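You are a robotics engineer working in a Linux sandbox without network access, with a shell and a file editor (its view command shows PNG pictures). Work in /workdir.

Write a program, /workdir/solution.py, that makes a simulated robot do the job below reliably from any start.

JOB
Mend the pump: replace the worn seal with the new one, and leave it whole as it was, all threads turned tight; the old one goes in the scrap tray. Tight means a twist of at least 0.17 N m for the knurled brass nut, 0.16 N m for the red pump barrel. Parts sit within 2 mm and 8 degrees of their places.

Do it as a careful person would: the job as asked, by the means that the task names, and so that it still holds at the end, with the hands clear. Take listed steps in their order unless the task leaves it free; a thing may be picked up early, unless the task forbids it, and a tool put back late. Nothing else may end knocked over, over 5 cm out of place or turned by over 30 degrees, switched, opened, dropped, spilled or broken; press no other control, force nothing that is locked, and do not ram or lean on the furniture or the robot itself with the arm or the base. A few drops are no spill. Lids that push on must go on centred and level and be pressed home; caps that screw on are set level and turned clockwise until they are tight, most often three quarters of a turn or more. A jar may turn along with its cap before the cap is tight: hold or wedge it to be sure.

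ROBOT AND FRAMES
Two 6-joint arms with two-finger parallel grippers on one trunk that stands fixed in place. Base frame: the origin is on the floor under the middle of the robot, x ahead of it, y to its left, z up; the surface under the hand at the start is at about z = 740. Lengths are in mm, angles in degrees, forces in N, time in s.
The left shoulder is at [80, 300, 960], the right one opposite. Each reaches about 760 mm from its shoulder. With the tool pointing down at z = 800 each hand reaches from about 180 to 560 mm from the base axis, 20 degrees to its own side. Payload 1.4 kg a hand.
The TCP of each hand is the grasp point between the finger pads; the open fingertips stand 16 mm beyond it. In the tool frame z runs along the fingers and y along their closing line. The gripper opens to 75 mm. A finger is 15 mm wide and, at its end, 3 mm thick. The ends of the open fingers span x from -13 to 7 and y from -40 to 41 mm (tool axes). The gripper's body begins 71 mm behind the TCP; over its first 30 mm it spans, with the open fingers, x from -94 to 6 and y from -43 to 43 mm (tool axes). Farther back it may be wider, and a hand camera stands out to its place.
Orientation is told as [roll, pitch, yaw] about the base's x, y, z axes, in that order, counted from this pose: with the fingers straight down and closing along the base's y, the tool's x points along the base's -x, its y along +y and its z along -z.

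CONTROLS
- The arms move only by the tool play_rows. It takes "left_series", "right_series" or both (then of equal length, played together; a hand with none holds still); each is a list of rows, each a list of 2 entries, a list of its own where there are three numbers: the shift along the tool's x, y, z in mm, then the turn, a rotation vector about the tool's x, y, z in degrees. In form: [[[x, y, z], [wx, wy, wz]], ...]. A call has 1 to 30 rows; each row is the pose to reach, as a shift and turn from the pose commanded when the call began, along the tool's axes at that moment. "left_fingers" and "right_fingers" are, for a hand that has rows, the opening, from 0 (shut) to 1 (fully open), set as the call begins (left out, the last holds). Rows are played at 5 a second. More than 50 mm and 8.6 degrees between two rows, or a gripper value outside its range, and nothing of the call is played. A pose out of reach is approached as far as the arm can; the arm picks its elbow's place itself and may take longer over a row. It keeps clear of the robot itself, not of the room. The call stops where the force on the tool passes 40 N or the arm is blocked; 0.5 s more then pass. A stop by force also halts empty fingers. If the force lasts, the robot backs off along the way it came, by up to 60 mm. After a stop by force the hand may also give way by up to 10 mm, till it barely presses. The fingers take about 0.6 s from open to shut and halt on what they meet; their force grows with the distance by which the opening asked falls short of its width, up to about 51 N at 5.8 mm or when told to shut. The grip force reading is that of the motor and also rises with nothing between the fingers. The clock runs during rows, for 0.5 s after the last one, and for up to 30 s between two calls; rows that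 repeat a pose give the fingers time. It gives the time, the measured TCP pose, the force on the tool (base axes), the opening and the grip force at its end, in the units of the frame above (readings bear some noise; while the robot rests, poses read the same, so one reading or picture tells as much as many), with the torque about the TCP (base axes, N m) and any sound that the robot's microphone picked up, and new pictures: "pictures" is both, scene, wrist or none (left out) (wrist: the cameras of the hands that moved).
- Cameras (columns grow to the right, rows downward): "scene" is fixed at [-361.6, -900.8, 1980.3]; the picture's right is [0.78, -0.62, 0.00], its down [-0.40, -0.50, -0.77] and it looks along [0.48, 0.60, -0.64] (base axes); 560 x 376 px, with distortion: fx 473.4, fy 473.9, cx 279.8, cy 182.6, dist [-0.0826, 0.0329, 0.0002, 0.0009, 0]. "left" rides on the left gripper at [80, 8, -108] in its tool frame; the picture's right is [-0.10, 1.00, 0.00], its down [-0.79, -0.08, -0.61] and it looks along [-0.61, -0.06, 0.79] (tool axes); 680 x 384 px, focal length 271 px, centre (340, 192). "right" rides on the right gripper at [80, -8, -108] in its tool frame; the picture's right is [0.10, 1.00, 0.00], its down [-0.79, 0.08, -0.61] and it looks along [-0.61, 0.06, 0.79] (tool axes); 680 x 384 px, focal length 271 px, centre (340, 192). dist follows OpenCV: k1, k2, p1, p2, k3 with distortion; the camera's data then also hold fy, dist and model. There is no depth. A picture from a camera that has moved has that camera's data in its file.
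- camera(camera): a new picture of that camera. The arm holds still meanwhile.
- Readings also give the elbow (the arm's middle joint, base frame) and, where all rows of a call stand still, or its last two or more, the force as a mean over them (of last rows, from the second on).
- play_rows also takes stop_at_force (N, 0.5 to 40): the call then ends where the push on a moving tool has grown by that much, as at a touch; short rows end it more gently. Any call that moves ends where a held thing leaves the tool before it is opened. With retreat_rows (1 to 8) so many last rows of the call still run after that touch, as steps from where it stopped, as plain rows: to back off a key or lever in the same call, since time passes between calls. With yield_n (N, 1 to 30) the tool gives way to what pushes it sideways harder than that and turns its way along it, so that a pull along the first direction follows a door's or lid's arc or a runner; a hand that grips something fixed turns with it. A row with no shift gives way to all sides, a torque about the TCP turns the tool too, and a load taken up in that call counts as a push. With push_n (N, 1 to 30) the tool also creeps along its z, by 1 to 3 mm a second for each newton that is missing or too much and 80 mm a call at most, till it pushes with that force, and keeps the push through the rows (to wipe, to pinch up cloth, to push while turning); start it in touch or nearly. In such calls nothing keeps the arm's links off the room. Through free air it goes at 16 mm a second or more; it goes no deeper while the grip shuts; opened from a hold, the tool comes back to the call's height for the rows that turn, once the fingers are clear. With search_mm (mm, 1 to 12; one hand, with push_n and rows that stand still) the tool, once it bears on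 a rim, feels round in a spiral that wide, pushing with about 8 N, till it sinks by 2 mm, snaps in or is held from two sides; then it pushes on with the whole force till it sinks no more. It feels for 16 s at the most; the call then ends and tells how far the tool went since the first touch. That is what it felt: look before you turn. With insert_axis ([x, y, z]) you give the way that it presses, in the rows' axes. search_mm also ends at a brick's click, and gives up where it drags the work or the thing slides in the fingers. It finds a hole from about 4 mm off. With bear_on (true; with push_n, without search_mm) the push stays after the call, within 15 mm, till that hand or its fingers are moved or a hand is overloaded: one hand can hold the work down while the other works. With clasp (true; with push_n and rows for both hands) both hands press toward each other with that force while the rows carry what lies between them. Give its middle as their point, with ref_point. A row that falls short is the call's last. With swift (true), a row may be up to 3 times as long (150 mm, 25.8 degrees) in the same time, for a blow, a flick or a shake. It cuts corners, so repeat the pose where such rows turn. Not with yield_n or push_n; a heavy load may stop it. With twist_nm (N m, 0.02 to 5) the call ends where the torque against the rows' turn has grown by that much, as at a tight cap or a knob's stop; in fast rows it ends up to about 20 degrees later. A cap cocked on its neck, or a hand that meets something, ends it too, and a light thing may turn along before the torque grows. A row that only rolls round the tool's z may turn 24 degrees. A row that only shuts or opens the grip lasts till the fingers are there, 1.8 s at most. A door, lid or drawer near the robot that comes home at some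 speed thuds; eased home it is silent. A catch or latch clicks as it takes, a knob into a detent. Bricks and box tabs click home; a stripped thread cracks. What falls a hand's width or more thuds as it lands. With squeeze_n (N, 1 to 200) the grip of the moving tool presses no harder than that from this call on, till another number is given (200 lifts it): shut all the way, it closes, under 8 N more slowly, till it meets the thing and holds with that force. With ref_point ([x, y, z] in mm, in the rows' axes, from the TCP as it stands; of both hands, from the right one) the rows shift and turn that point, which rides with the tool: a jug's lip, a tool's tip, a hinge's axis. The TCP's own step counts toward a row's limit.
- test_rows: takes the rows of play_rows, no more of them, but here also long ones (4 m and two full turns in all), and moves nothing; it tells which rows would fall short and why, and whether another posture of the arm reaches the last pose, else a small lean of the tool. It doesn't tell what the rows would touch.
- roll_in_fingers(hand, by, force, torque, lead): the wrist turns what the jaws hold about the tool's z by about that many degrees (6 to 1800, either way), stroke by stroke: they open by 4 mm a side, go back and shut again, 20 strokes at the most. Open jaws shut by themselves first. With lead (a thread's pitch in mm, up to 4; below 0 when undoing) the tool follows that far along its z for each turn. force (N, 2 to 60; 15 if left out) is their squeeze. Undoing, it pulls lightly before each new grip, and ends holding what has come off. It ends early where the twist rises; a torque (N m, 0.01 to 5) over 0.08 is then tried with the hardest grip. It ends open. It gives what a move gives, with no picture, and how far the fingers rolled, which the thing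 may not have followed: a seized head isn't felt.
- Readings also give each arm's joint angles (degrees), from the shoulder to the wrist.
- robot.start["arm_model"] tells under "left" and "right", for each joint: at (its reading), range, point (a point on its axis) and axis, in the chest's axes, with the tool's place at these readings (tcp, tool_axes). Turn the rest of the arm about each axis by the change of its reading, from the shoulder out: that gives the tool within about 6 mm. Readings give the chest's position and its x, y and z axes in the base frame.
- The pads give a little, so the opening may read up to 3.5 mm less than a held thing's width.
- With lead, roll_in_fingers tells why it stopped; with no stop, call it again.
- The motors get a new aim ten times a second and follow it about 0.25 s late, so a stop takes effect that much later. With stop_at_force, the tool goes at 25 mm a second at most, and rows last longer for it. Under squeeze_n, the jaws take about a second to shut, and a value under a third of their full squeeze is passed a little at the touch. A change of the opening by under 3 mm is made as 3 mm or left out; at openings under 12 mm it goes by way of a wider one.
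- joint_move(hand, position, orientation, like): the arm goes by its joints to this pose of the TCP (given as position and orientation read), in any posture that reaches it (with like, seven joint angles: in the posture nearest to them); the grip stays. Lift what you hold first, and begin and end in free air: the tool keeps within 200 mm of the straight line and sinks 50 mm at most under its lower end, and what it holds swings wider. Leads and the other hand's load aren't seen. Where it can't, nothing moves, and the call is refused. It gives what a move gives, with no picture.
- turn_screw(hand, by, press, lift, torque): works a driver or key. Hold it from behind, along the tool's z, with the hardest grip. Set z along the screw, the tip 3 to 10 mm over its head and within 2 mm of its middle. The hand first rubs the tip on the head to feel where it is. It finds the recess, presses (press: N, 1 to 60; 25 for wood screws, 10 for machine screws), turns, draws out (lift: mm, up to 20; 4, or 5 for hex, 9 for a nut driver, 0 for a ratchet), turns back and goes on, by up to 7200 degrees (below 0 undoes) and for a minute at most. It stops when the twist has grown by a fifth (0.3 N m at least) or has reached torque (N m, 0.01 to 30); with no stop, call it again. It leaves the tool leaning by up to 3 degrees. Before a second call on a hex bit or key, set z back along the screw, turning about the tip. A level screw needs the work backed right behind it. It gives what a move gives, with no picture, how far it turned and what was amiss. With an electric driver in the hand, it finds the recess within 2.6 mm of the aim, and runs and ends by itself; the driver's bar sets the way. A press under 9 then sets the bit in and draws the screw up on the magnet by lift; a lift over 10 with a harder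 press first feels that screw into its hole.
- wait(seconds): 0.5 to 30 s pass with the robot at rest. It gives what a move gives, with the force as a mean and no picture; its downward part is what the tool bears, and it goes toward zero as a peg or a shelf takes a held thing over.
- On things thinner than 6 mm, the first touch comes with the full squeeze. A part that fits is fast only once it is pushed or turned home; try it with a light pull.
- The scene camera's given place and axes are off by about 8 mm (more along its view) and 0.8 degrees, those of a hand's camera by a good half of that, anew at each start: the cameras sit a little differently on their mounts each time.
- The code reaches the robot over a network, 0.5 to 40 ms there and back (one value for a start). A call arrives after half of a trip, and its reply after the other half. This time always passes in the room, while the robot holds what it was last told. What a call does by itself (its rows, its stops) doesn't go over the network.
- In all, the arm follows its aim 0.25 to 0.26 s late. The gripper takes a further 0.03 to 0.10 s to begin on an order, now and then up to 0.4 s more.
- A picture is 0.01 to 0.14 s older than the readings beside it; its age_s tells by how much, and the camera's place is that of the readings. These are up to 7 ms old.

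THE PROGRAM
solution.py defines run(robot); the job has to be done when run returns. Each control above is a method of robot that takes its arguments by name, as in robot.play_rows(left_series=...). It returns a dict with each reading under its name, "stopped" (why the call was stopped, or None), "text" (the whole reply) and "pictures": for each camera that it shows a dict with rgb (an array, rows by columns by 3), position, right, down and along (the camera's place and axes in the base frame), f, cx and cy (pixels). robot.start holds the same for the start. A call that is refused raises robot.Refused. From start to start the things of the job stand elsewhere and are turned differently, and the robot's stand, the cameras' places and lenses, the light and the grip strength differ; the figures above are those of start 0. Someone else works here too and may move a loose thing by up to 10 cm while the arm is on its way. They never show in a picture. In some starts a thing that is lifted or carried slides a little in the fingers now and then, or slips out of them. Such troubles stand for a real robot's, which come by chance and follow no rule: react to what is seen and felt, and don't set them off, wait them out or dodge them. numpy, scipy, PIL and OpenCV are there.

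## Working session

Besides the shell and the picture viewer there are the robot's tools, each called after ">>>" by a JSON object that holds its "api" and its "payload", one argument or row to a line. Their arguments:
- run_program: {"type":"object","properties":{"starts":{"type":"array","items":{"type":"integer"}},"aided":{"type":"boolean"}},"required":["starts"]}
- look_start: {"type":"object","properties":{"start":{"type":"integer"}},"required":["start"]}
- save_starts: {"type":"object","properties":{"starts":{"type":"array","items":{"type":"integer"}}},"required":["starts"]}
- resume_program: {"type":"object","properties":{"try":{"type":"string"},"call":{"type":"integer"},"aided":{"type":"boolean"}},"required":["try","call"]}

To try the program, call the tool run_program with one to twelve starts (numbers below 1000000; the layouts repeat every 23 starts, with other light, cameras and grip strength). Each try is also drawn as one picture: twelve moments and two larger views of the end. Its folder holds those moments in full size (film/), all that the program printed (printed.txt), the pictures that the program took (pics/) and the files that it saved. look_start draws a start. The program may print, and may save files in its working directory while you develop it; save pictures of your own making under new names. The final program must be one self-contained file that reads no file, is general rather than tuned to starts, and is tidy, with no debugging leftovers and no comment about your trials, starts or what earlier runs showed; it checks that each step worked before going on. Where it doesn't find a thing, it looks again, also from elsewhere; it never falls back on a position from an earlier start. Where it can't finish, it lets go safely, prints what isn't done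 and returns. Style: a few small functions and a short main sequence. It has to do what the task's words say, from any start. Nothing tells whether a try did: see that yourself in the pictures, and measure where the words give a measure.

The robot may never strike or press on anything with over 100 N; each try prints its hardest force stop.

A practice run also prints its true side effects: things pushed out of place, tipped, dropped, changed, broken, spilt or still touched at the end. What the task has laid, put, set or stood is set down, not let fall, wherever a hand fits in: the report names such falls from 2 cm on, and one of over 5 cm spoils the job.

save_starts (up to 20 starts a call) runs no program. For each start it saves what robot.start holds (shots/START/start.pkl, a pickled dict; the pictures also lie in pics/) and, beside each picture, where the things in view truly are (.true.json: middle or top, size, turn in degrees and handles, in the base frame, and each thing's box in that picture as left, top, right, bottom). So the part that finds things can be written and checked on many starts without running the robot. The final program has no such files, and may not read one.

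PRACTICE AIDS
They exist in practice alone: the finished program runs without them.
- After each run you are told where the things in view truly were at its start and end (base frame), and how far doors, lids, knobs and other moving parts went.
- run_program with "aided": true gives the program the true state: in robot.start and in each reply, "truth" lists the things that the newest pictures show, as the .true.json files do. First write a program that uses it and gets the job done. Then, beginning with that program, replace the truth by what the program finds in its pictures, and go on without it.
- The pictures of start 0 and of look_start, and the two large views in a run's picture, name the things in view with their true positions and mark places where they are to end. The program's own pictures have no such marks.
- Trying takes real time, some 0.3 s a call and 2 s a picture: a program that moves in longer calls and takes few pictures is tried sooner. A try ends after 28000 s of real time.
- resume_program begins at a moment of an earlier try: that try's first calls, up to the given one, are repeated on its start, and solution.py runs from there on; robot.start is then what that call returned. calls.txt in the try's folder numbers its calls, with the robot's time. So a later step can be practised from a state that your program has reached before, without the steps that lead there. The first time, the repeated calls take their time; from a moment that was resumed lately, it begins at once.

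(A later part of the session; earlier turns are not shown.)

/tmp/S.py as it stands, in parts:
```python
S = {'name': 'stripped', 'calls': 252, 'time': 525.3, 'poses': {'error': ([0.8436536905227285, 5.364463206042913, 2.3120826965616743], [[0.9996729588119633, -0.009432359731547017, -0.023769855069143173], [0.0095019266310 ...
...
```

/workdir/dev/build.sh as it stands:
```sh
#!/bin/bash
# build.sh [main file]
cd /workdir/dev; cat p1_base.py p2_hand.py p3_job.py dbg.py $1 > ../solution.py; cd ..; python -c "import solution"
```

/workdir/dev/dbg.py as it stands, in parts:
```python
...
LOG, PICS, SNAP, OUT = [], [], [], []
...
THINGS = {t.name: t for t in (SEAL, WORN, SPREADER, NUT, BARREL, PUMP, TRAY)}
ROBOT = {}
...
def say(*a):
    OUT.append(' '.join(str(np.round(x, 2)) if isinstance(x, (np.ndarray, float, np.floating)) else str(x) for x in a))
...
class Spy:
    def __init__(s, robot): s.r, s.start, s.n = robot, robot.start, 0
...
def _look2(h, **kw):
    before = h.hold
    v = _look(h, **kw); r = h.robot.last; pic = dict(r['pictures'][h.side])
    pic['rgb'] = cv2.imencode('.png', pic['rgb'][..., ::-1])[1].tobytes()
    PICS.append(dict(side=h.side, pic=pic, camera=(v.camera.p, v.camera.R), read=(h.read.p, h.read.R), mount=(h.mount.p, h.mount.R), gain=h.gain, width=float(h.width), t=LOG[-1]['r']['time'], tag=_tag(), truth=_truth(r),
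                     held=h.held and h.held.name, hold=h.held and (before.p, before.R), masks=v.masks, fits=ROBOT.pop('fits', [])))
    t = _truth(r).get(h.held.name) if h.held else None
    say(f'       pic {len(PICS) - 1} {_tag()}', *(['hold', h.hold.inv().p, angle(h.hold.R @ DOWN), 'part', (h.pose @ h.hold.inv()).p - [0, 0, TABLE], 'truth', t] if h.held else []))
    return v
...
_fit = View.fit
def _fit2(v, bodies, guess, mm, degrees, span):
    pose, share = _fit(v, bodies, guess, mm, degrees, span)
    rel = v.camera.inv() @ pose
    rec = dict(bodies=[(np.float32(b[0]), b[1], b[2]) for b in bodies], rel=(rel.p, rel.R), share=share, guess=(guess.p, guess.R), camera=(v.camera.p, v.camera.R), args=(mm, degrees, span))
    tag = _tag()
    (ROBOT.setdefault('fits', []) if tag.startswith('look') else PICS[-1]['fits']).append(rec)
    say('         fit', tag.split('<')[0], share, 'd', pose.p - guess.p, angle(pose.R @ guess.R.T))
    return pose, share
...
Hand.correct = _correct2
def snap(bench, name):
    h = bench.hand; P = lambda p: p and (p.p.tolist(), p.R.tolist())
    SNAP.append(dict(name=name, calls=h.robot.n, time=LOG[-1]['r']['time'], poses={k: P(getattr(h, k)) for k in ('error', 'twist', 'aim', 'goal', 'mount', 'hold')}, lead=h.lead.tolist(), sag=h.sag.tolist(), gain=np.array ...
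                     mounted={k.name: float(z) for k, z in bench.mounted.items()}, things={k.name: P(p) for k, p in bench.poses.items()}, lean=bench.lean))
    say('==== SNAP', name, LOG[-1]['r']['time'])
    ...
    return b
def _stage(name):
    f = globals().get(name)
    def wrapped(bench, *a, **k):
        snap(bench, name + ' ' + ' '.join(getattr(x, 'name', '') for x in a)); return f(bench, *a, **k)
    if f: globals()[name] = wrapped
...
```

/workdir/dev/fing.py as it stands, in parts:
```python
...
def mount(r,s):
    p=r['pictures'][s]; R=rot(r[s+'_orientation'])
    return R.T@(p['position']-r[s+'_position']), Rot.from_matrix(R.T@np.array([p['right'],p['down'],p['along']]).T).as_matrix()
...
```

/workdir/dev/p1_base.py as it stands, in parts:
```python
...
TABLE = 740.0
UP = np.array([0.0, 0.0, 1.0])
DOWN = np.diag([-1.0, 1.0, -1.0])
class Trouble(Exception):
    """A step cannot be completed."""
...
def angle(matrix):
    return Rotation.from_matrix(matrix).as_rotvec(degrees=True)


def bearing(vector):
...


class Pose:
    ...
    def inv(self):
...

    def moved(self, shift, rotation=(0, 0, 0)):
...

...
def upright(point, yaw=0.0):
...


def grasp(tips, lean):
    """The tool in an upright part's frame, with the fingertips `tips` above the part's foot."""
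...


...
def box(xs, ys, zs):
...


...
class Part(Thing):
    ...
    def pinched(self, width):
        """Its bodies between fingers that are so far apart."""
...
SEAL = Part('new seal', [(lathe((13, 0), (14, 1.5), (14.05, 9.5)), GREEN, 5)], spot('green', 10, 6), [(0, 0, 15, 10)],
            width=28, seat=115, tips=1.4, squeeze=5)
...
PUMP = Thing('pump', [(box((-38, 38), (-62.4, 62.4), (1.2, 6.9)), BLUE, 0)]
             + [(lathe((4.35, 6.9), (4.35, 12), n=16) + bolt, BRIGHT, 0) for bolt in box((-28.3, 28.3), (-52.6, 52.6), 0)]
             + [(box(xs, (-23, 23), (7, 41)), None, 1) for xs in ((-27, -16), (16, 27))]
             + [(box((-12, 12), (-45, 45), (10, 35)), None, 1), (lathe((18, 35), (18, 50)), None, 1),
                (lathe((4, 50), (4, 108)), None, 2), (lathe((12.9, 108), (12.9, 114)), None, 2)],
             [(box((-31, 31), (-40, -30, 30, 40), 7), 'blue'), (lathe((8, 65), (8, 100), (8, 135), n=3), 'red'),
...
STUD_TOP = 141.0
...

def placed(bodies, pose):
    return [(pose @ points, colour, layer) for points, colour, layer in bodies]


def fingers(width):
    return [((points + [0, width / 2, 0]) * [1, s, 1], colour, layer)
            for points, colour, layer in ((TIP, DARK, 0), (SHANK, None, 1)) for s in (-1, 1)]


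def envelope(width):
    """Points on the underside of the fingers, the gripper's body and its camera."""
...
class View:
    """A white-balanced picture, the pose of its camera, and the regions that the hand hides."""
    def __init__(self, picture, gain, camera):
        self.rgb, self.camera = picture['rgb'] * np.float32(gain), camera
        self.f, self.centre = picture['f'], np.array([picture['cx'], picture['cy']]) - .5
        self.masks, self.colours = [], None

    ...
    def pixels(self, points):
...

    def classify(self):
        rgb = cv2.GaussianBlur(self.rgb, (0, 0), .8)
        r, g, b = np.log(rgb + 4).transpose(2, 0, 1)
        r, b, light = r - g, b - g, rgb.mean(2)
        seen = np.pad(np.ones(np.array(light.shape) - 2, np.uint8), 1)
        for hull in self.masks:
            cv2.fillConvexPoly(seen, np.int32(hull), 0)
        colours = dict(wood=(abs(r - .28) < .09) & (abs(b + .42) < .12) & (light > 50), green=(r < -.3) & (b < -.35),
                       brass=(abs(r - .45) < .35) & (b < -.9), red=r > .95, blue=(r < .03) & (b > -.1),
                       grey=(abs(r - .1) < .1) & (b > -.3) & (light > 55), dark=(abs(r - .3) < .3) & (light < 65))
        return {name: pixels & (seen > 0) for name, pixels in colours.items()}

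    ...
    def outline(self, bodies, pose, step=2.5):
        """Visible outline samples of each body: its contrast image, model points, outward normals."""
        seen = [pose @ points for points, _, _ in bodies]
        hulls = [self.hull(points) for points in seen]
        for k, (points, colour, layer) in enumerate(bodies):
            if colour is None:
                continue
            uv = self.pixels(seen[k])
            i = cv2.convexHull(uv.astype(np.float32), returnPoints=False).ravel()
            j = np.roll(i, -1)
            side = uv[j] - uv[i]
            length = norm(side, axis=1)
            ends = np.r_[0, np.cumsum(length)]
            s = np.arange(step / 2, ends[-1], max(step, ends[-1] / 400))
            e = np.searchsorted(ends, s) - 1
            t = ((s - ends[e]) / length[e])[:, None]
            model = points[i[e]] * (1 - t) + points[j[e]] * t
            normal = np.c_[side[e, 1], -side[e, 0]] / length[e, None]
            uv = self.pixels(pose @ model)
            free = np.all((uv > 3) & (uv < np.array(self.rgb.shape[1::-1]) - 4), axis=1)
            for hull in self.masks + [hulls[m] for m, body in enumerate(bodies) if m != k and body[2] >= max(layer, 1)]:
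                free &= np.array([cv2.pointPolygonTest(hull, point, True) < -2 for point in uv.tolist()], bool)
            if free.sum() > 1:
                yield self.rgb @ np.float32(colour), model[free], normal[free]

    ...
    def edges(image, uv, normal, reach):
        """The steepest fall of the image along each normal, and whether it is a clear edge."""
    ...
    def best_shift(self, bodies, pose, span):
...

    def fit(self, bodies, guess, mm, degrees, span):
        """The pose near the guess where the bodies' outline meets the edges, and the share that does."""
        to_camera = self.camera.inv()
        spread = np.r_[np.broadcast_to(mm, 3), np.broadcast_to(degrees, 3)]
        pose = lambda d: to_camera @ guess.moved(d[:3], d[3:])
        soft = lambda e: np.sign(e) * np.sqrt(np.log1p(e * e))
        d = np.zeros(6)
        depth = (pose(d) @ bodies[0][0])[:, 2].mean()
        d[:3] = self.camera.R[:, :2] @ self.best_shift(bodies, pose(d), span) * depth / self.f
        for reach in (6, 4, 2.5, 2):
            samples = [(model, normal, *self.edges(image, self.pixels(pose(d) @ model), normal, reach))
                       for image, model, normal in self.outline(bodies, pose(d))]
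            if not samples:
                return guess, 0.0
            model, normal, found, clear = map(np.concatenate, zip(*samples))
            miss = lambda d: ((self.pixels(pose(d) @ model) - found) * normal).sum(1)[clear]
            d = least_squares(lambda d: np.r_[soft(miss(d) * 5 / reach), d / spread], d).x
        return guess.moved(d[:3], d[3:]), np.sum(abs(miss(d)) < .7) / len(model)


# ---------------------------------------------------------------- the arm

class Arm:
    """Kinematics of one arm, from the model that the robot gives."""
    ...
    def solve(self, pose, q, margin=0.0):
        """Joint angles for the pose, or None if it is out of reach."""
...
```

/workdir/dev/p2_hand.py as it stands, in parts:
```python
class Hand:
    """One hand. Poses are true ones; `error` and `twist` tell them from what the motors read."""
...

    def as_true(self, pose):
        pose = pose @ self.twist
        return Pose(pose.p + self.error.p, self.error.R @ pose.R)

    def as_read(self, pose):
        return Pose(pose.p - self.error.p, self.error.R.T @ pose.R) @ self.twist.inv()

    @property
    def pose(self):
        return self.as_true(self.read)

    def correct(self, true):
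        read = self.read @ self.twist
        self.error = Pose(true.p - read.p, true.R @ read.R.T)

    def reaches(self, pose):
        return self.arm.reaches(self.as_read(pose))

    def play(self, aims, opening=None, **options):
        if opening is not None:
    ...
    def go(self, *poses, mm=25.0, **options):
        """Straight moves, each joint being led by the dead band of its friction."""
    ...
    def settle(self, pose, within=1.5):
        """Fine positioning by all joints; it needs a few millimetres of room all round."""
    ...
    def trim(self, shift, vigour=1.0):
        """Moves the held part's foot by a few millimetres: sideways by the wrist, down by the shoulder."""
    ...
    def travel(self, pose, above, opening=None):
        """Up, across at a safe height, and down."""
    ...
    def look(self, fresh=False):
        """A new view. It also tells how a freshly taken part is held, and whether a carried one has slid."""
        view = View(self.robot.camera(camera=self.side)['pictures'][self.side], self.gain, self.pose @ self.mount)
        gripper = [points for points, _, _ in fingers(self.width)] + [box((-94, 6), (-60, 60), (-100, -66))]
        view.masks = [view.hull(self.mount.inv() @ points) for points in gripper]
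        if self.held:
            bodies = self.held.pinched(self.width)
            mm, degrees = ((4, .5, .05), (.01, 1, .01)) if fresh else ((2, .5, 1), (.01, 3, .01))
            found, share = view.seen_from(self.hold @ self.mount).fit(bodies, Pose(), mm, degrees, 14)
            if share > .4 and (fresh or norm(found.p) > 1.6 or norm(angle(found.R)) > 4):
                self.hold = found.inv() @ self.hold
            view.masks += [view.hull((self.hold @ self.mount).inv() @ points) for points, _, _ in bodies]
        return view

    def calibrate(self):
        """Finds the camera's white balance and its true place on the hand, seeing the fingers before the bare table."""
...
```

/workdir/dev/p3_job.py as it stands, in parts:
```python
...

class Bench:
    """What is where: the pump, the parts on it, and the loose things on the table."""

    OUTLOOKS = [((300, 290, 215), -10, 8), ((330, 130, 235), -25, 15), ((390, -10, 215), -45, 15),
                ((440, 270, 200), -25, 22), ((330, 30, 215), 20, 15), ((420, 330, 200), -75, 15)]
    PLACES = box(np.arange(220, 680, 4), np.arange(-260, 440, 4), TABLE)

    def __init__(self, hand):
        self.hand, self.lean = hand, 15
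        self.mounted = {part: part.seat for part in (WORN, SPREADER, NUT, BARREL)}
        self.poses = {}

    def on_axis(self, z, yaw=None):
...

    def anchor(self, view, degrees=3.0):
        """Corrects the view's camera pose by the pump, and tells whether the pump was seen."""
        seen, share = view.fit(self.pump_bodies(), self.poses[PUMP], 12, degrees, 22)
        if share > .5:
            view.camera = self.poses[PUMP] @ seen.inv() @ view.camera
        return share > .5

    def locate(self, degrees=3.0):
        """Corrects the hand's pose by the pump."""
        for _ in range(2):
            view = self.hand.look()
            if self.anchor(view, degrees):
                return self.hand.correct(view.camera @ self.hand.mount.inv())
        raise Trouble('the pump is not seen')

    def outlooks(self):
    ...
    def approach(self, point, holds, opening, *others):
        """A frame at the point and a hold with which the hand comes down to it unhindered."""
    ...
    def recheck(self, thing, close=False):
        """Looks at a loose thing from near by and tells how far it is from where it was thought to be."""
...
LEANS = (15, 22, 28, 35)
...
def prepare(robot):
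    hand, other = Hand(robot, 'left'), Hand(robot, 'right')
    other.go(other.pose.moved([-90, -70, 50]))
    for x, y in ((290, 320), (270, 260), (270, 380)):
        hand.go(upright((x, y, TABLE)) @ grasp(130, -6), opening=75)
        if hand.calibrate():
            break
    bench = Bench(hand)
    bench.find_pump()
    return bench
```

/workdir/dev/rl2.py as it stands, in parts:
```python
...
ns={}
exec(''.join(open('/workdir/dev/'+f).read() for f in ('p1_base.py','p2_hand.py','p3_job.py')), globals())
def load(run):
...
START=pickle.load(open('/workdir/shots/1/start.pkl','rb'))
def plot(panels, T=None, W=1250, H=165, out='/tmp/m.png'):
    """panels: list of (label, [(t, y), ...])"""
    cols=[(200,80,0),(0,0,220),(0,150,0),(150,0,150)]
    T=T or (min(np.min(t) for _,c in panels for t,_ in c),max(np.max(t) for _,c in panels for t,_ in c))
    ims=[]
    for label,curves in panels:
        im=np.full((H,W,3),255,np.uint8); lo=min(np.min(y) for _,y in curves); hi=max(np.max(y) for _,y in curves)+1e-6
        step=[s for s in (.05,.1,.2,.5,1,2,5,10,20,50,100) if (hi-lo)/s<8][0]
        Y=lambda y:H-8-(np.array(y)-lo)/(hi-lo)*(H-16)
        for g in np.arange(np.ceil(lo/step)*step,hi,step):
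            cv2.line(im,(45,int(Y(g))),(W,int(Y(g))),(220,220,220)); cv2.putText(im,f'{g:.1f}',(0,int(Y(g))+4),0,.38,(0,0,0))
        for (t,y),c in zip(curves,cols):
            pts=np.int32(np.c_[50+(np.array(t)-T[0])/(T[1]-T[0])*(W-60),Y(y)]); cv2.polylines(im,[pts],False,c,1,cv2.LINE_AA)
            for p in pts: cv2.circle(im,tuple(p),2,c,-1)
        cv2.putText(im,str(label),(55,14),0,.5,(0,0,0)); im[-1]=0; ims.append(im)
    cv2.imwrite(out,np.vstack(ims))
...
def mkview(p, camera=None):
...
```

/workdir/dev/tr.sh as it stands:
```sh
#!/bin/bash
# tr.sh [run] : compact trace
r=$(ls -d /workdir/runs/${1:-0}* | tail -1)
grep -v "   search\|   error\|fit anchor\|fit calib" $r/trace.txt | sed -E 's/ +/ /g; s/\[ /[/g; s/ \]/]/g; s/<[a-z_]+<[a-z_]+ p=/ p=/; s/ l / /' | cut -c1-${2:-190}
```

View /workdir/runs/022_start1/film/11_580s.png

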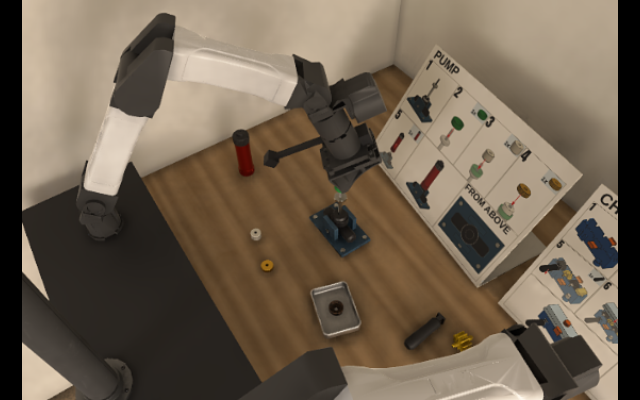

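```bash
cd /workdir/dev; mkdir -p old; cp p1_base.py p2_hand.py p3_job.py dbg.py old/; python - <<'E'
s=open('p1_base.py').read()
a=s.index("    def fit(self, bodies, guess"); b=s.index("# ---------------------------------------------------------------- the arm")
s=s[:a]+'''    def planes(self, bodies, pose, reach):
        """For each outline sample: its model point, the plane of the edge near it (scaled to pixels), and its clarity."""
        pose = self.camera.inv() @ pose
        for image, model, normal in self.outline(bodies, pose):
            found, clear = self.edges(image, self.pixels(pose @ model), normal, reach)
            across = np.c_[normal * self.f, ((self.centre - found) * normal).sum(1)] / (pose @ model)[:, 2:] @ self.camera.R.T
            yield model, across, across @ self.camera.p, clear

    def fit(self, bodies, guess, mm, degrees, span, *others):
        """The pose near the guess where the bodies' outline meets the edges, and the share that does."""
        spread = np.r_[np.broadcast_to(mm, 3), np.broadcast_to(degrees, 3)]
        pose = lambda d: guess.moved(d[:3], d[3:])
        soft = lambda e: np.sign(e) * np.sqrt(np.log1p(e * e))
        seen = self.camera.inv() @ guess
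        shift = self.best_shift(bodies, seen, span) * (seen @ bodies[0][0])[:, 2].mean() / self.f
        d = np.r_[self.camera.R[:, :2] @ shift, 0, 0, 0]
        for reach in (6, 4, 2.5, 2):
            samples = [sample for view in (self, *others) for sample in view.planes(bodies, pose(d), reach)]
            if not samples:
                return guess, 0.0
            model, across, offset, clear = map(np.concatenate, zip(*samples))
            miss = lambda d: ((pose(d) @ model * across).sum(1) - offset)[clear]
            d = least_squares(lambda d: np.r_[soft(miss(d) * 5 / reach), d / spread], d).x
        return pose(d), np.sum(abs(miss(d)) < .7) / len(model)


'''+s[b:]
s=s.replace("self.masks, self.colours = [], None","self.masks, self.load, self.colours = [], [], None")
s=s.replace("        for hull in self.masks:\n","        for hull in self.masks + self.load:\n")
s=s.replace("""            for hull in self.masks + [hulls[m] for m, body in enumerate(bodies) if m != k and body[2] >= max(layer, 1)]:""",
"""            before = [hulls[m] for m, body in enumerate(bodies) if m != k and body[2] >= max(layer, 1)]
            for hull in self.masks + self.load + before:""")
s=s.replace('''    def classify(self):''','''    def hulls(self, bodies, pose):
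        return [self.hull(self.camera.inv() @ pose @ points) for points, _, _ in bodies]

    def classify(self):''')
s=s.replace('''def fingers(width):
    return [((points + [0, width / 2, 0]) * [1, s, 1], colour, layer)
            for points, colour, layer in ((TIP, DARK, 0), (SHANK, None, 1)) for s in (-1, 1)]
''','''def fingers(width, sides=(-1, 1)):
    return [((points + [0, width / 2, 0]) * [1, side, 1], colour, layer)
            for points, colour, layer in ((TIP, DARK, 0), (SHANK, None, 1)) for side in sides]
''')
s=s.replace("\n\n\ndef placed(","\nPALM = [(box((-94, 6), (-60, 60), (-100, -66)), None, 1)]\n\n\ndef placed(")
open('p1_base.py','w').write(s)

s=open('p2_hand.py').read()
s=s.replace('''        gripper = [points for points, _, _ in fingers(self.width)] + [box((-94, 6), (-60, 60), (-100, -66))]
        view.masks = [view.hull(self.mount.inv() @ points) for points in gripper]
''','''        view.masks = view.hulls(fingers(self.width) + PALM, self.pose)
''')
s=s.replace('''            view.masks += [view.hull((self.hold @ self.mount).inv() @ points) for points, _, _ in bodies]
''','''            view.load = view.hulls(bodies, self.part)
''')
s=s.replace('''    def correct(self, true):''','''    @property
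    def part(self):
        return self.pose @ self.hold.inv()

    def correct(self, true):''')
open('p2_hand.py','w').write(s)

s=open('p3_job.py').read()
s=s.replace('''    def __init__(self, hand):
        self.hand, self.lean = hand, 15
''','''    def __init__(self, hand, watcher):
        self.hand, self.watcher, self.lean = hand, watcher, 15
''')
s=s.replace('''    def anchor(self, view, degrees=3.0):''','''    def anchor(self, view, degrees=3.0, span=22):''')
s=s.replace("self.poses[PUMP], 12, degrees, 22)","self.poses[PUMP], 12, degrees, span)")
s=s.replace('''    def locate(self, degrees=3.0):
        """Corrects the hand's pose by the pump."""
        for _ in range(2):
            view = self.hand.look()
            if self.anchor(view, degrees):
                return self.hand.correct(view.camera @ self.hand.mount.inv())
        raise Trouble('the pump is not seen')
''','''    def locate(self, degrees=3.0, hand=None):
        """Corrects a hand's pose by the pump, and returns the view that did."""
        hand = hand or self.hand
        for span in (22, 45):
            view = hand.look()
            if self.anchor(view, degrees, span):
                hand.correct(view.camera @ hand.mount.inv())
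                return view
        raise Trouble('the pump is not seen')

    def watch(self):
        """Brings the other hand to where its camera sees the rod from the side."""
        post = self.on_axis(225, SIDE_YAW + 90) @ Pose((-130, 0, 0)) @ grasp(0, 30)
        for stop in (post.moved([0, -60, 0]), post):
            self.watcher.go(stop)
            self.locate(hand=self.watcher)

    def sight(self):
        """Where the held part's foot is from the tip of the rod, as the two cameras see it."""
        hand = self.hand
        near, side = self.locate(1), self.watcher.look()
        near.load = []
        side.masks += side.hulls(fingers(hand.width, [-1]) + PALM, hand.pose)
        found, share = near.fit(hand.held.pinched(hand.width), hand.part, 3, (1, 4, .01), 0, side)
        if share > .4:
            hand.hold = found.inv() @ hand.pose
        return hand.part.p - self.on_axis(STUD_TOP).p
''')
s=s.replace("\n\nclass Bench:","\n\nSIDE_YAW = -5\n\n\nclass Bench:")
s=s.replace("bench = Bench(hand)","bench = Bench(hand, other)")
open('p3_job.py','w').write(s)

s=open('dbg.py').read()
s=s.replace("def _fit2(v, bodies, guess, mm, degrees, span):\n    pose, share = _fit(v, bodies, guess, mm, degrees, span)","def _fit2(v, bodies, guess, mm, degrees, span, *others):\n    pose, share = _fit(v, bodies, guess, mm, degrees, span, *others)")
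s=s.replace("    (ROBOT.setdefault('fits', []) if tag.startswith('look') else PICS[-1]['fits']).append(rec)\n","""    (ROBOT.setdefault('fits', []) if tag.startswith('look') else PICS[-1 - len(others)]['fits']).append(rec)
    for o in others:
        rel = o.camera.inv() @ pose; PICS[-1]['fits'].append(dict(rec, rel=(rel.p, rel.R), camera=(o.camera.p, o.camera.R))); PICS[-1]['masks'] = o.masks
""")
s=s.replace("masks=v.masks, fits","masks=v.masks, load=v.load, fits")
a=s.index("def snap("); b=s.index("def _stage(")
s=s[:a]+'''def _hand_state(h):
    P = lambda p: p and (p.p.tolist(), p.R.tolist())
    return dict(poses={k: P(getattr(h, k)) for k in ('error', 'twist', 'aim', 'goal', 'mount', 'hold')}, lead=h.lead.tolist(), sag=h.sag.tolist(), gain=np.array(h.gain).tolist(), held=h.held and h.held.name)
def snap(bench, name):
    h = bench.hand; P = lambda p: p and (p.p.tolist(), p.R.tolist())
    SNAP.append(dict(name=name, calls=h.robot.n, time=LOG[-1]['r']['time'], **_hand_state(h), watcher=_hand_state(bench.watcher),
                     mounted={k.name: float(z) for k, z in bench.mounted.items()}, things={k.name: P(p) for k, p in bench.poses.items()}, lean=bench.lean))
    say('==== SNAP', name, LOG[-1]['r']['time'])
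def restore(robot, S):
    P = lambda p: p and Pose(p[0], np.array(p[1])); hands = []
    for side, T in (('left', S), ('right', S.get('watcher'))):
        if side not in robot.start.get('pictures', {}):
            robot.start.setdefault('pictures', {})[side] = robot.camera(camera=side)['pictures'][side]
        h = Hand(robot, side); hands.append(h)
        if T:
            for k, p in T['poses'].items(): setattr(h, k, P(p))
            h.lead, h.gain, h.held = np.array(T['lead']), np.array(T['gain']), THINGS.get(T['held'])
            h.sag = np.array(T.get('sag', np.zeros(6)))
    b = Bench(*hands); b.lean = S['lean']
    b.mounted = {THINGS[k]: z for k, z in S['mounted'].items()}; b.poses = {THINGS[k]: P(p) for k, p in S['things'].items()}
    return b
_sight = Bench.sight
def _sight2(b):
    o = _sight(b); h = b.hand
    say('   SIGHT', o, 'tilt', angle(h.part.R @ upright((0, 0, 0), bearing(h.part.R[:, 0])).R.T)[:2], 'hold', h.hold.inv().p, 'truth', PICS[-1]['truth'].get(h.held.name) or PICS[-2]['truth'].get(h.held.name)); return o
Bench.sight = _sight2
'''+s[b:]
open('dbg.py','w').write(s)
E
cat > ov.py <<'E'
# ov.py run cols scale halfw halfh picIdx... : crops round the last fit with the outline samples drawn
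import sys; sys.path.insert(0,'/workdir/dev')
from rl2 import *
d=load(sys.argv[1]); cols=int(sys.argv[2]); sc=float(sys.argv[3]); hw,hh=int(sys.argv[4]),int(sys.argv[5])
ims=[]
for k in map(int,sys.argv[6:]):
    p=d['pics'][k]; v=mkview(p); rgb=np.pad(p['pic']['rgb'],((400,400),(400,400),(0,0)))
    f=p['fits'][-1] if p['fits'] else None
    c=np.int32(v.pixels(Pose(*f['rel'])@f['bodies'][0][0]).mean(0)) if f else np.array([340,192])
    o=c-[hw,hh]
    im=cv2.resize(rgb[400+o[1]:400+o[1]+2*hh,400+o[0]:400+o[0]+2*hw],None,fx=sc,fy=sc,interpolation=cv2.INTER_CUBIC).copy()
    for f,col in zip(p['fits'][::-1],[(255,0,255),(0,255,255),(255,255,0),(255,255,255)]):
        for _,model,_ in v.outline(f['bodies'],Pose(*f['rel'])):
            for u in (v.pixels(Pose(*f['rel'])@model)-o+.5)*sc-.5: cv2.circle(im,tuple(np.int32(np.round(u))),1,col,-1)
    cv2.putText(im,str(k),(3,15),0,.5,(255,255,0),1); ims.append(im)
while len(ims)%cols: ims.append(ims[0]*0)
cv2.imwrite('/tmp/m.png',np.vstack([np.hstack(ims[i:i+cols]) for i in range(0,len(ims),cols)])[...,::-1])
E
cat > e18.py <<'E'
def main(robot):
    bench = restore(robot, S); hand = bench.hand; part = SEAL; opening = 46
    w = bench.watcher
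    w.go(upright((290, -320, TABLE)) @ grasp(130, -6), opening=75); say('calibrated', w.calibrate(), w.gain)
    w.go(upright((310, -360, TABLE)) @ grasp(200, 0))
    bench.poses[part] = upright([538.7, 10.8, 744])
    frame, hold = bench.approach(bench.poses[part].p, [grasp(part.tips, l) for l in LEANS], opening, part)
    over = lambda z: Pose(bench.poses[part].p + UP * z, frame.R)
    bench.travel(over(25) @ hold, opening); bench.recheck(part, close=True)
    hand.settle(over(18) @ hold); bench.recheck(part, close=True)
    hand.go(over(-6) @ hold, mm=4)
    snap(bench, 'at seal')
    hand.play([hand.aim], 0, squeeze_n=1); hand.play([hand.aim] * 4)
    seen = over(0).inv() @ hand.pose
    hand.held, hand.hold = part, grasp(1.4, -angle(seen.R @ DOWN)[1])
    hand.look(fresh=True)
    hand.go(over(50) @ hold, mm=12); hand.look(); del bench.poses[part]
    bench.travel(bench.on_axis(STUD_TOP + 16, SIDE_YAW) @ hand.hold)
    bench.locate(1)
    bench.watch(); bench.sight()
    hand.settle(bench.on_axis(STUD_TOP + 14, SIDE_YAW) @ hand.hold)
    snap(bench, 'over stud')
    o = bench.sight()
    hand.trim(-o + UP * 4); o = bench.sight()
    for k in range(5):
        if norm(o[:2]) < .5: break
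        hand.trim(-o * [1, 1, 0]); o = bench.sight()
    snap(bench, 'aimed')
    hand.trim(-o - UP * 3, .6); o = bench.sight()
    hand.trim(-o - UP * 6, .6); o = bench.sight()
E
python res.py 014 8 e18.py; cd ..; python - <<'E'
import sys; sys.path.insert(0,'dev')
from rl2 import *
r=Arm(START,'right'); l=Arm(START,'left')
for p in ((477,205),(477,105),(477,55),(527,155),(527,255),(427,5)):
    post=upright((*p,TABLE+225),85)@Pose((-130,0,0))@grasp(0,30)
    print(p,post.p.round(), r.solve(post,r.rest,3), [l.reaches(upright((*p,TABLE+155),-5)@grasp(1.4,a)) for a in (0,5,10,15,22)])
E
```

```text
014_start1 stripped 525.3 call 252 (252, 525.3, 'play_rows')
(477, 205) [465.  70. 980.] None [np.True_, np.True_, np.True_, np.True_, np.True_]
(477, 105) [465. -30. 980.] [ 29.28951618  40.42838547  50.60131733  70.95487558  65.60487271 -51.78135199] [False, np.True_, np.True_, np.True_, np.True_]
(477, 55) [465. -80. 980.] [ 23.57255844  34.36737095  60.36214732  69.83639065  63.95764919 -57.83369539] [False, False, np.True_, np.True_, np.True_]
(527, 155) [515.  20. 980.] None [False, False, np.True_, np.True_, np.True_]
(527, 255) [515. 120. 980.] None [False, np.True_, np.True_, np.True_, np.True_]
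(427, 5) [ 415. -130.  980.] [ 19.60008336  18.4329709   83.580955    64.47414258  62.96406317 -62.13336376] [False, np.True_, np.True_, np.True_, np.True_]
```

```bash
cd /workdir; python - <<'E'
import sys; sys.path.insert(0,'dev')
from rl2 import *
r=Arm(START,'right'); l=Arm(START,'left')
for off,lean,z,D in ((30,30,215,250),(30,35,200,240),(30,40,190,230),(35,40,190,220)):
  print(off,lean,z,D)
  for p in ((477,205),(477,105),(477,55),(527,155),(527,255),(427,5),(577,105)):
    out=[]
    for b in (85,75,65,55):
        post=upright((*p,TABLE+z),b)@upright((-D,0,0),-off)@Pose((124,0,0))@grasp(0,lean)
        q=r.solve(post,r.rest,3)
        out.append(None if q is None else int(q[2]))
    print('  ',p,out)
  post=upright((0,0,z),90)@upright((-D,0,0),-off)@Pose((124,0,0))@grasp(0,lean)
  pic=START['pictures']['right']; h=Hand(type('R',(),dict(start=START))(),'right')
  v=View(pic,1,post@h.mount)
  print('  cam',v.camera.p.round(),'tip px',v.pixels(v.camera.inv()@np.array([[0,0,141.],[1,0,141],[0,0,165],[0,0,50],[0,-62,0],[-38,-62,0]])).round(1).tolist(),'fingertip',v.pixels(v.camera.inv()@post@np.array([0,0,16.])).round())
  a=post@np.r_[envelope(0),PALM[0][0]]; b=upright((0,0,115))@grasp(1.4,15)@np.r_[envelope(45),PALM[0][0]]
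  print('  gap',min(norm(a[:,None]-(b+UP*dz),axis=2).min() for dz in (0,30,60,90)).round(),'xmax',a[:,0].max().round())
E
```

```text
30 30 215 250
   (477, 205) [None, 19, 45, 54]
   (477, 105) [44, 63, 74, 81]
   (477, 55) [55, 71, 82, 89]
   (527, 155) [None, None, 37, 51]
   (527, 255) [None, None, None, None]
   (427, 5) [81, 92, 100, 106]
   (577, 105) [None, None, None, 41]
  cam [   5. -257.  284.] tip px [[463.0, 151.2], [461.9, 151.3], [466.2, 173.2], [452.8, 79.9], [442.2, -3.3], [485.5, -20.3]] fingertip [340. 167.]
  gap 32.0 xmax 135.0
30 35 200 240
   (477, 205) [None, 47, 59, 65]
   (477, 105) [59, 74, 83, 89]
   (477, 55) [68, 81, 91, 97]
   (527, 155) [None, 36, 54, 63]
   (527, 255) [None, None, None, None]
   (427, 5) [89, 100, 108, 114]
   (577, 105) [None, None, 41, 56]
  cam [   3. -251.  259.] tip px [[466.9, 149.5], [465.7, 149.6], [469.2, 173.9], [459.4, 68.4], [451.4, -26.4], [501.5, -46.1]] fingertip [340. 167.]
  gap 27.0 xmax 131.0
30 40 190 230
   (477, 205) [42, 59, 69, 73]
   (477, 105) [70, 82, 90, 96]
   (477, 55) [77, 89, 98, 103]
   (527, 155) [18, 52, 65, 72]
   (527, 255) [None, None, None, 28]
   (427, 5) [97, 107, 114, 120]
   (577, 105) [None, 33, 55, 66]
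  cam [   1. -244.  237.] tip px [[470.1, 145.1], [468.8, 145.3], [471.3, 171.8], [466.1, 53.9], [461.7, -55.1], [520.0, -78.2]] fingertip [340. 167.]
  gap 23.0 xmax 125.0
35 40 190 220
   (477, 205) [36, 55, 64, 69]
   (477, 105) [67, 80, 88, 93]
   (477, 55) [75, 87, 95, 101]
   (527, 155) [None, 47, 61, 68]
   (527, 255) [None, None, None, None]
   (427, 5) [96, 105, 113, 118]
   (577, 105) [None, 23, 50, 62]
  cam [  -0. -234.  237.] tip px [[496.6, 137.4], [495.2, 137.6], [498.5, 166.1], [490.2, 39.9], [482.1, -78.4], [548.3, -111.6]] fingertip [340. 167.]
  gap 16.0 xmax 133.0
```

```bash
cd /workdir; python - <<'E'
import sys; sys.path.insert(0,'dev')
from rl2 import *
r=Arm(START,'right'); l=Arm(START,'left')
for off,lean,z,D in ((30,28,205,280),(25,30,195,280),(30,30,190,270)):
  print(off,lean,z,D)
  for p in ((477,205),(477,105),(477,55),(527,155),(527,255),(427,5),(577,105)):
    out=[]
    for b in (85,75,65,55):
        post=upright((*p,TABLE+z),b)@upright((-D,0,0),-off)@Pose((124,0,0))@grasp(0,lean)
        q=r.solve(post,r.rest,3)
        out.append(None if q is None else int(q[2]))
    print('  ',p,out)
  post=upright((0,0,z),90)@upright((-D,0,0),-off)@Pose((124,0,0))@grasp(0,lean)
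  pic=START['pictures']['right']; h=Hand(type('R',(),dict(start=START))(),'right')
  v=View(pic,1,post@h.mount)
  print('  cam',v.camera.p.round(),'tip px',v.pixels(v.camera.inv()@np.array([[0,0,141.],[1,0,141],[0,0,165],[0,0,50],[0,-62,0],[-38,-62,0]])).round(1).tolist(),'fingertip',v.pixels(v.camera.inv()@post@np.array([0,0,16.])).round())
  a=post@np.r_[envelope(0),PALM[0][0]]; b=upright((0,0,115))@grasp(1.4,15)@np.r_[envelope(45),PALM[0][0]]
  print('  gap',min(norm(a[:,None]-(b+UP*dz),axis=2).min() for dz in (0,30,60,90)).round(),'xmax',a[:,0].max().round())
E
cd dev; python - <<'E'
s=open('p3_job.py').read()
a=s.index("    def watch(self):"); b=s.index("    def sight(self):")
s=s[:a]+'''    def watch(self):
        """Brings the other hand, fingers shut, to where its camera sees the rod from the side."""
        for yaw in range(85, 40, -10):
            post = self.on_axis(195, yaw) @ upright((-275, 0, 0), -30) @ Pose((124, 0, 0)) @ grasp(0, 30)
            if self.watcher.reaches(post):
                break
        self.watcher.go(post, opening=0)
        for _ in range(2):
            self.locate(hand=self.watcher)

'''+s[b:]
open('p3_job.py','w').write(s)
E
python res.py 014 8 e18.py
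```

```text
30 28 205 280
   (477, 205) [None, 43, 59, 67]
   (477, 105) [51, 69, 81, 89]
   (477, 55) [60, 76, 88, 96]
   (527, 155) [None, 25, 52, 64]
   (527, 255) [None, None, None, None]
   (427, 5) [83, 95, 105, 112]
   (577, 105) [None, None, 35, 55]
  cam [   6. -285.  279.] tip px [[464.9, 177.9], [463.8, 178.1], [468.3, 198.8], [453.9, 110.3], [443.5, 37.8], [482.5, 24.3]] fingertip [340. 167.]
  gap 51.0 xmax 137.0
25 30 195 280
   (477, 205) [23, 53, 66, 72]
   (477, 105) [60, 76, 87, 94]
   (477, 55) [67, 82, 93, 101]
   (527, 155) [None, 42, 61, 70]
   (527, 255) [None, None, None, 28]
   (427, 5) [88, 100, 109, 116]
   (577, 105) [None, None, 48, 63]
  cam [   6. -286.  264.] tip px [[441.9, 184.5], [440.9, 184.6], [444.0, 205.6], [434.7, 115.5], [428.3, 42.1], [467.0, 32.0]] fingertip [340. 167.]
  gap 51.0 xmax 125.0
30 30 190 270
   (477, 205) [None, 50, 63, 70]
   (477, 105) [58, 74, 85, 92]
   (477, 55) [66, 81, 92, 99]
   (527, 155) [None, 37, 57, 68]
   (527, 255) [None, None, None, None]
   (427, 5) [88, 99, 108, 115]
   (577, 105) [None, None, 44, 60]
  cam [   5. -277.  259.] tip px [[467.0, 182.4], [466.0, 182.6], [470.3, 204.9], [456.6, 109.3], [446.8, 31.7], [489.2, 17.3]] fingertip [340. 167.]
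  gap 41.0 xmax 135.0
014_start1 stripped 525.3 call 252 (252, 525.3, 'play_rows')
```

>>> {"api": "resume_program", "payload": {
  "try": "014_start1",
  "call": 252,
  "aided": true
}}

```text
start 1: the program ran to its end; ended at 552 s after 19 calls; force stops 0; side effects: none; picture: runs/023_start1/film.png
truly, at the start (base frame, mm): new seal middle [538.0, 7.0, 745.0], turned -40.0 degrees; red pump barrel middle [477.0, 105.0, 854.0], turned -90.0 degrees; scrap top [358.0, -49.0, 744.0], turned 162.0 degrees; brush wheel middle [437.0, -290.0, 756.0], turned -75.0 degrees; front orange clip middle [432.0, -433.0, 776.0], turned to 80.0 degrees (shut 0.0, open 80.0); brush wheel middle [517.0, -300.0, 756.0], turned -84.0 degrees; paddle wheel middle [512.0, -235.0, 756.0], turned -100.0 degrees; black handle middle [470.0, -180.0, 751.0], turned -86.0 degrees; blue cleaner tub middle [461.0, -425.0, 764.0], turned -90.0 degrees; back orange clip middle [512.0, -433.0, 776.0], turned to 80.0 degrees (shut 0.0, open 80.0); yellow sponge middle [437.0, -550.0, 767.0], turned -76.0 degrees; scrap tray middle [358.0, -49.0, 751.0], turned 162.0 degrees; leaflet middle [726.0, -425.0, 873.0], turned -90.0 degrees; clear cleaner lid middle [517.0, -615.0, 758.0], turned -87.0 degrees; leaflet middle [739.0, 32.0, 873.0], turned -96.0 degrees
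truly, at the end (base frame, mm): new seal middle [538.0, 7.0, 745.0], turned -40.0 degrees; white spreader middle [319.0, 190.0, 748.0], turned -92.0 degrees; knurled brass nut middle [300.0, 111.0, 744.0], turned -125.0 degrees; red pump barrel middle [393.0, 369.0, 804.0], turned 62.0 degrees; worn seal middle [362.0, -47.0, 749.0], turned -122.0 degrees; scrap top [358.0, -49.0, 744.0], turned 162.0 degrees; leaflet middle [739.0, 32.0, 873.0], turned -96.0 degrees; front orange clip middle [432.0, -433.0, 776.0], turned to 80.0 degrees (shut 0.0, open 80.0); scrap tray middle [358.0, -49.0, 751.0], turned 162.0 degrees; brush wheel middle [437.0, -290.0, 756.0], turned -75.0 degrees; black handle middle [470.0, -180.0, 751.0], turned -86.0 degrees; blue cleaner tub middle [461.0, -425.0, 764.0], turned -90.0 degrees; back orange clip middle [512.0, -433.0, 776.0], turned to 80.0 degrees (shut 0.0, open 80.0); paddle wheel middle [512.0, -235.0, 756.0], turned -100.0 degrees; brush wheel middle [517.0, -300.0, 756.0], turned -84.0 degrees; yellow sponge middle [437.0, -550.0, 767.0], turned -76.0 degrees
truly, parts that move: front orange clip turns from 0 (shut) to 80 (open) degrees: 80 at the start, 80 to 80 on the way, 80 at the end; back orange clip turns from 0 (shut) to 80 (open) degrees: 80 at the start, 80 to 80 on the way, 80 at the end
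_axis(STUD_TOP + 16, SIDE_YAW) @ hand.hold)
    ~~~~~~~~~~~~^^^^^^^^^^^^^^^^^^^^^^^^^^^^^^^^^^^^^^^^^^^^^^^^^^^^
  File "solution.py", line 523, in travel
    self.hand.travel(pose, 195 if BARREL in self.mounted else 158, opening)
    ~~~~~~~~~~~~~~~~^^^^^^^^^^^^^^^^^^^^^^^^^^^^^^^^^^^^^^^^^^^^^^^^^^^^^^^
  File "solution.py", line 457, in travel
    self.go(lifted(self.as_true(self.goal)))
    ~~~~~~~^^^^^^^^^^^^^^^^^^^^^^^^^^^^^^^^^
  File "solution.py", line 426, in go
    self.play(aims, **options)
    ~~~~~~~~~^^^^^^^^^^^^^^^^^
  File "solution.py", line 410, in play
    raise Slipped(f'the {part.name} slipped from the fingers')
<run_path>.Slipped: the new seal slipped from the fingers

real 16 cpu 1 pics 6 last at seal
```

```bash
cd /workdir/dev; ./tr.sh 023 200 | head -30; python show.py 023 3 2 240,120,460,290 2 3 4 5
```

```text
 525.3 restore p=[361.1 -45.8 821.9] o=[-0.3 -13.3 -52.4] miss=[0. 0. 0.] F=[3.1, -3.6, -4.6] Tz=0.02 w=39.4 g=0.1
 525.3 r restore p=[308.7 -371.3 933.3] o=[0.4 -0.4 -0.2] miss=[0. 0. 0.] F=[4.0, 0.1, -0.5] Tz=-0.06 w=74.9 g=0.0
 526.6 r go p=[281.5 -319.4 888.7] o=[0.5 6.4 0.2] miss=[7.2 -0.6 -2.5] F=[4.4, -0.8, 2.2] Tz=0.07 w=74.9 g=0.0
 pic 0 calibrate
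 pic 1 calibrate
calibrated True [1.14 1.15 1.18]
 528.1 r go p=[302.7 -359.9 957.4] o=[0.2 0.4 0.3] miss=[5.3 -0.1 -1.4] F=[2.2, 0.2, -1.0] Tz=-0.05 w=74.9 g=0.0
 529.5 go p=[360.9 -42.3 909.8] o=[0.1 -14.3 -49.9] miss=[-0.4 -1.2 5.2] F=[-3.4, 3.4, -4.0] Tz=0.0 w=39.4 g=0.1
 533.1 go p=[533.8 12.8 785.9] o=[-0.2 -22. -16.] miss=[0.6 -0.8 -0.] F=[-4.9, 2.4, 1.4] Tz=-0.09 w=46.0 g=0.0
 pic 2 recheck
 fit recheck 1.0 d [0.01 0.11 -0.36] [0.15 0.29 -0.]
 536.3 shiver<settle p=[534.1 13.8 773.8] o=[0.2 -21.8 -16.] miss=[0.3 -1.7 4.7] F=[-1.9, 1.5, -0.5] Tz=-0.02 w=46.0 g=0.2
 539.5 shiver<settle p=[533.9 12.6 777.3] o=[-0. -21.7 -16.2] miss=[0.5 -0.5 1.2] F=[0.2, 0.4, -0.6] Tz=0.03 w=46.0 g=0.1
 pic 3 recheck
 fit recheck 1.0 d [-0.85 -1.91 0.23] [0.13 0.26 0.]
 541.3 go p=[532.5 11.6 759.7] o=[-0. -21.7 -16.1] miss=[1.1 -1.4 -5.] F=[-2.6, 2.4, 2.8] Tz=-0.06 w=46.0 g=0.1
==== SNAP at seal 541.3
 546.8 p=[532.5 11.5 759.8] o=[-0.1 -21.7 -16.1] miss=[1.1 -1.3 -5.1] F=[-6.3, 4.0, 3.0] Tz=0.03 w=43.3 g=1.0
 548.2 p=[532.5 11.5 759.8] o=[-0.1 -21.7 -16.1] miss=[1.1 -1.3 -5.1] F=[-5.8, 4.7, 3.5] Tz=0.02 w=43.3 g=0.4
 fit look 1.0 d [0.87 -2.06 -0.] [0. 0.62 -0.]
 pic 4 hold [1.32 -2.06 17.62] [-0. -22.27 0.] part [536.97 8.05 2.95] truth ([538.0, 7.0, 745.0], -40.0, 0)
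 550.2 go p=[533.9 11.6 807.3] o=[-0.1 -21.7 -16.] miss=[-0.3 -1.4 3.4] F=[-6.1, 3.5, -1.5] Tz=0.02 w=21.1 g=0.1 part=[538.4 8.2 50.4]
 fit look 0.07 d [2.25 0. 1.06] [-0. -1.28 0.]
 pic 5 hold [1.32 -2.06 17.62] [-0. -22.27 0.] part [538.38 8.15 50.45] truth ([538.0, 7.0, 745.0], -40.0, 0)
 551.9 go p=[518.9 21.3 908.8] o=[0.1 -21.3 -16.1] miss=[-0.6 -1.6 6.3] F=[3.6, -2.6, -2.5] Tz=-0.01 w=0.8 g=0.0 part=[523.3 17.9 151.9]
Traceback (most recent call last):
 File "solution.py", line 924, in run
 try: (globals().get('main') or _run)(spy)
 ~~~~~~~~~~~~~~~~~~~~~~~~~~~~~~~^^^^^
 File "solution.py", line 947, in main
```

View /tmp/m.png

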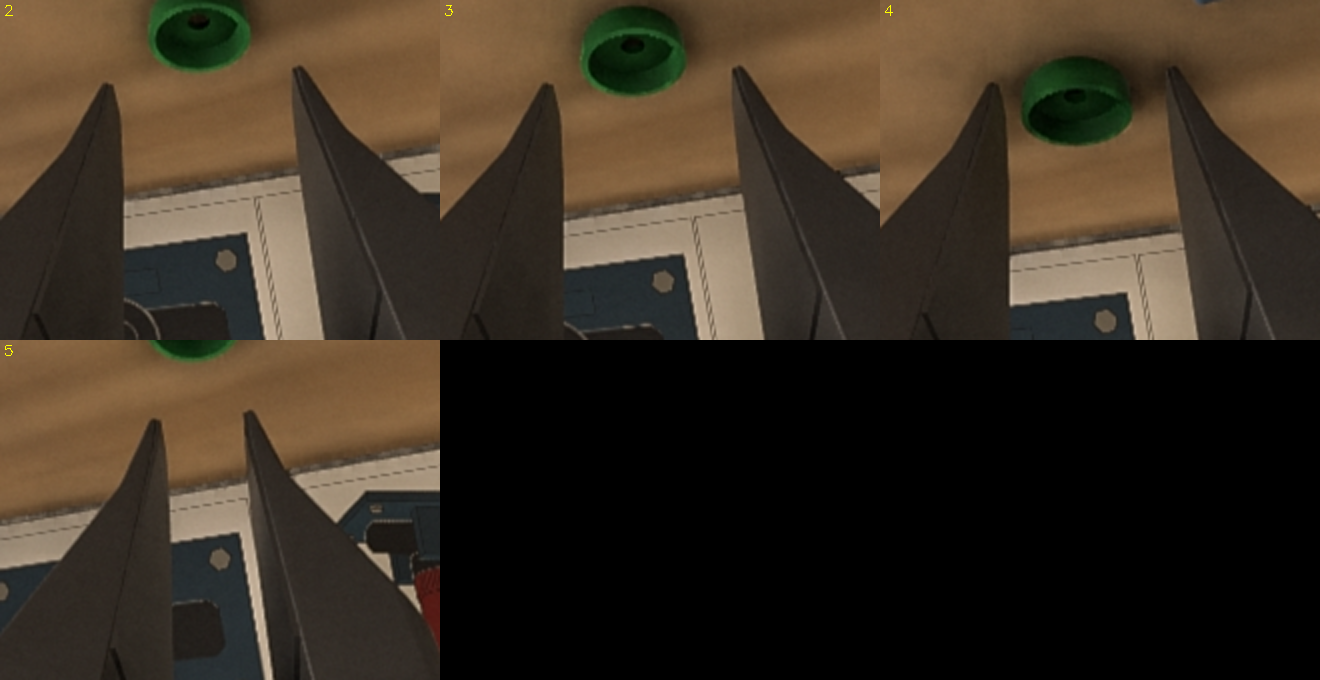

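```bash
cd /workdir/dev; python - <<'E'
s=open('e18.py').read()
s=s.replace("hand.play([hand.aim], 0, squeeze_n=1); hand.play([hand.aim] * 4)","hand.play([hand.aim] * 2, 25.5, squeeze_n=200); hand.play([hand.aim], 0, squeeze_n=1)")
open('e18.py','w').write(s)
E
python res.py 014 8 e18.py
```

```text
014_start1 stripped 525.3 call 252 (252, 525.3, 'play_rows')
```

>>> {"api": "resume_program", "payload": {
  "try": "014_start1",
  "call": 252,
  "aided": true
}}

```text
start 1: the program ran to its end; ended at 565 s after 37 calls; force stops 0; side effects: pp seal is still touched; picture: runs/024_start1/film.png
truly, at the start (base frame, mm): new seal middle [538.0, 7.0, 745.0], turned -40.0 degrees; red pump barrel middle [477.0, 105.0, 854.0], turned -90.0 degrees; scrap top [358.0, -49.0, 744.0], turned 162.0 degrees; brush wheel middle [437.0, -290.0, 756.0], turned -75.0 degrees; front orange clip middle [432.0, -433.0, 776.0], turned to 80.0 degrees (shut 0.0, open 80.0); brush wheel middle [517.0, -300.0, 756.0], turned -84.0 degrees; paddle wheel middle [512.0, -235.0, 756.0], turned -100.0 degrees; black handle middle [470.0, -180.0, 751.0], turned -86.0 degrees; blue cleaner tub middle [461.0, -425.0, 764.0], turned -90.0 degrees; back orange clip middle [512.0, -433.0, 776.0], turned to 80.0 degrees (shut 0.0, open 80.0); yellow sponge middle [437.0, -550.0, 767.0], turned -76.0 degrees; scrap tray middle [358.0, -49.0, 751.0], turned 162.0 degrees; leaflet middle [726.0, -425.0, 873.0], turned -90.0 degrees; clear cleaner lid middle [517.0, -615.0, 758.0], turned -87.0 degrees; leaflet middle [739.0, 32.0, 873.0], turned -96.0 degrees
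truly, at the end (base frame, mm): new seal middle [478.0, 105.0, 885.0], turned -25.0 degrees; white spreader middle [319.0, 190.0, 748.0], turned -92.0 degrees; knurled brass nut middle [300.0, 111.0, 744.0], turned -125.0 degrees; red pump barrel middle [393.0, 369.0, 804.0], turned 62.0 degrees; black handle middle [470.0, -180.0, 751.0], turned -86.0 degrees; scrap tray middle [358.0, -49.0, 751.0], turned 162.0 degrees; paddle wheel middle [512.0, -235.0, 756.0], turned -100.0 degrees; leaflet middle [739.0, 32.0, 873.0], turned -96.0 degrees; brush wheel middle [517.0, -300.0, 756.0], turned -84.0 degrees; brush wheel middle [437.0, -290.0, 756.0], turned -75.0 degrees; blue cleaner tub middle [461.0, -425.0, 764.0], turned -90.0 degrees; leaflet middle [726.0, -425.0, 873.0], turned -90.0 degrees
truly, parts that move: front orange clip turns from 0 (shut) to 80 (open) degrees: 80 at the start, 80 to 80 on the way, 80 at the end; back orange clip turns from 0 (shut) to 80 (open) degrees: 80 at the start, 80 to 80 on the way, 80 at the end
real 41 cpu 2 pics 19 last aimed
```

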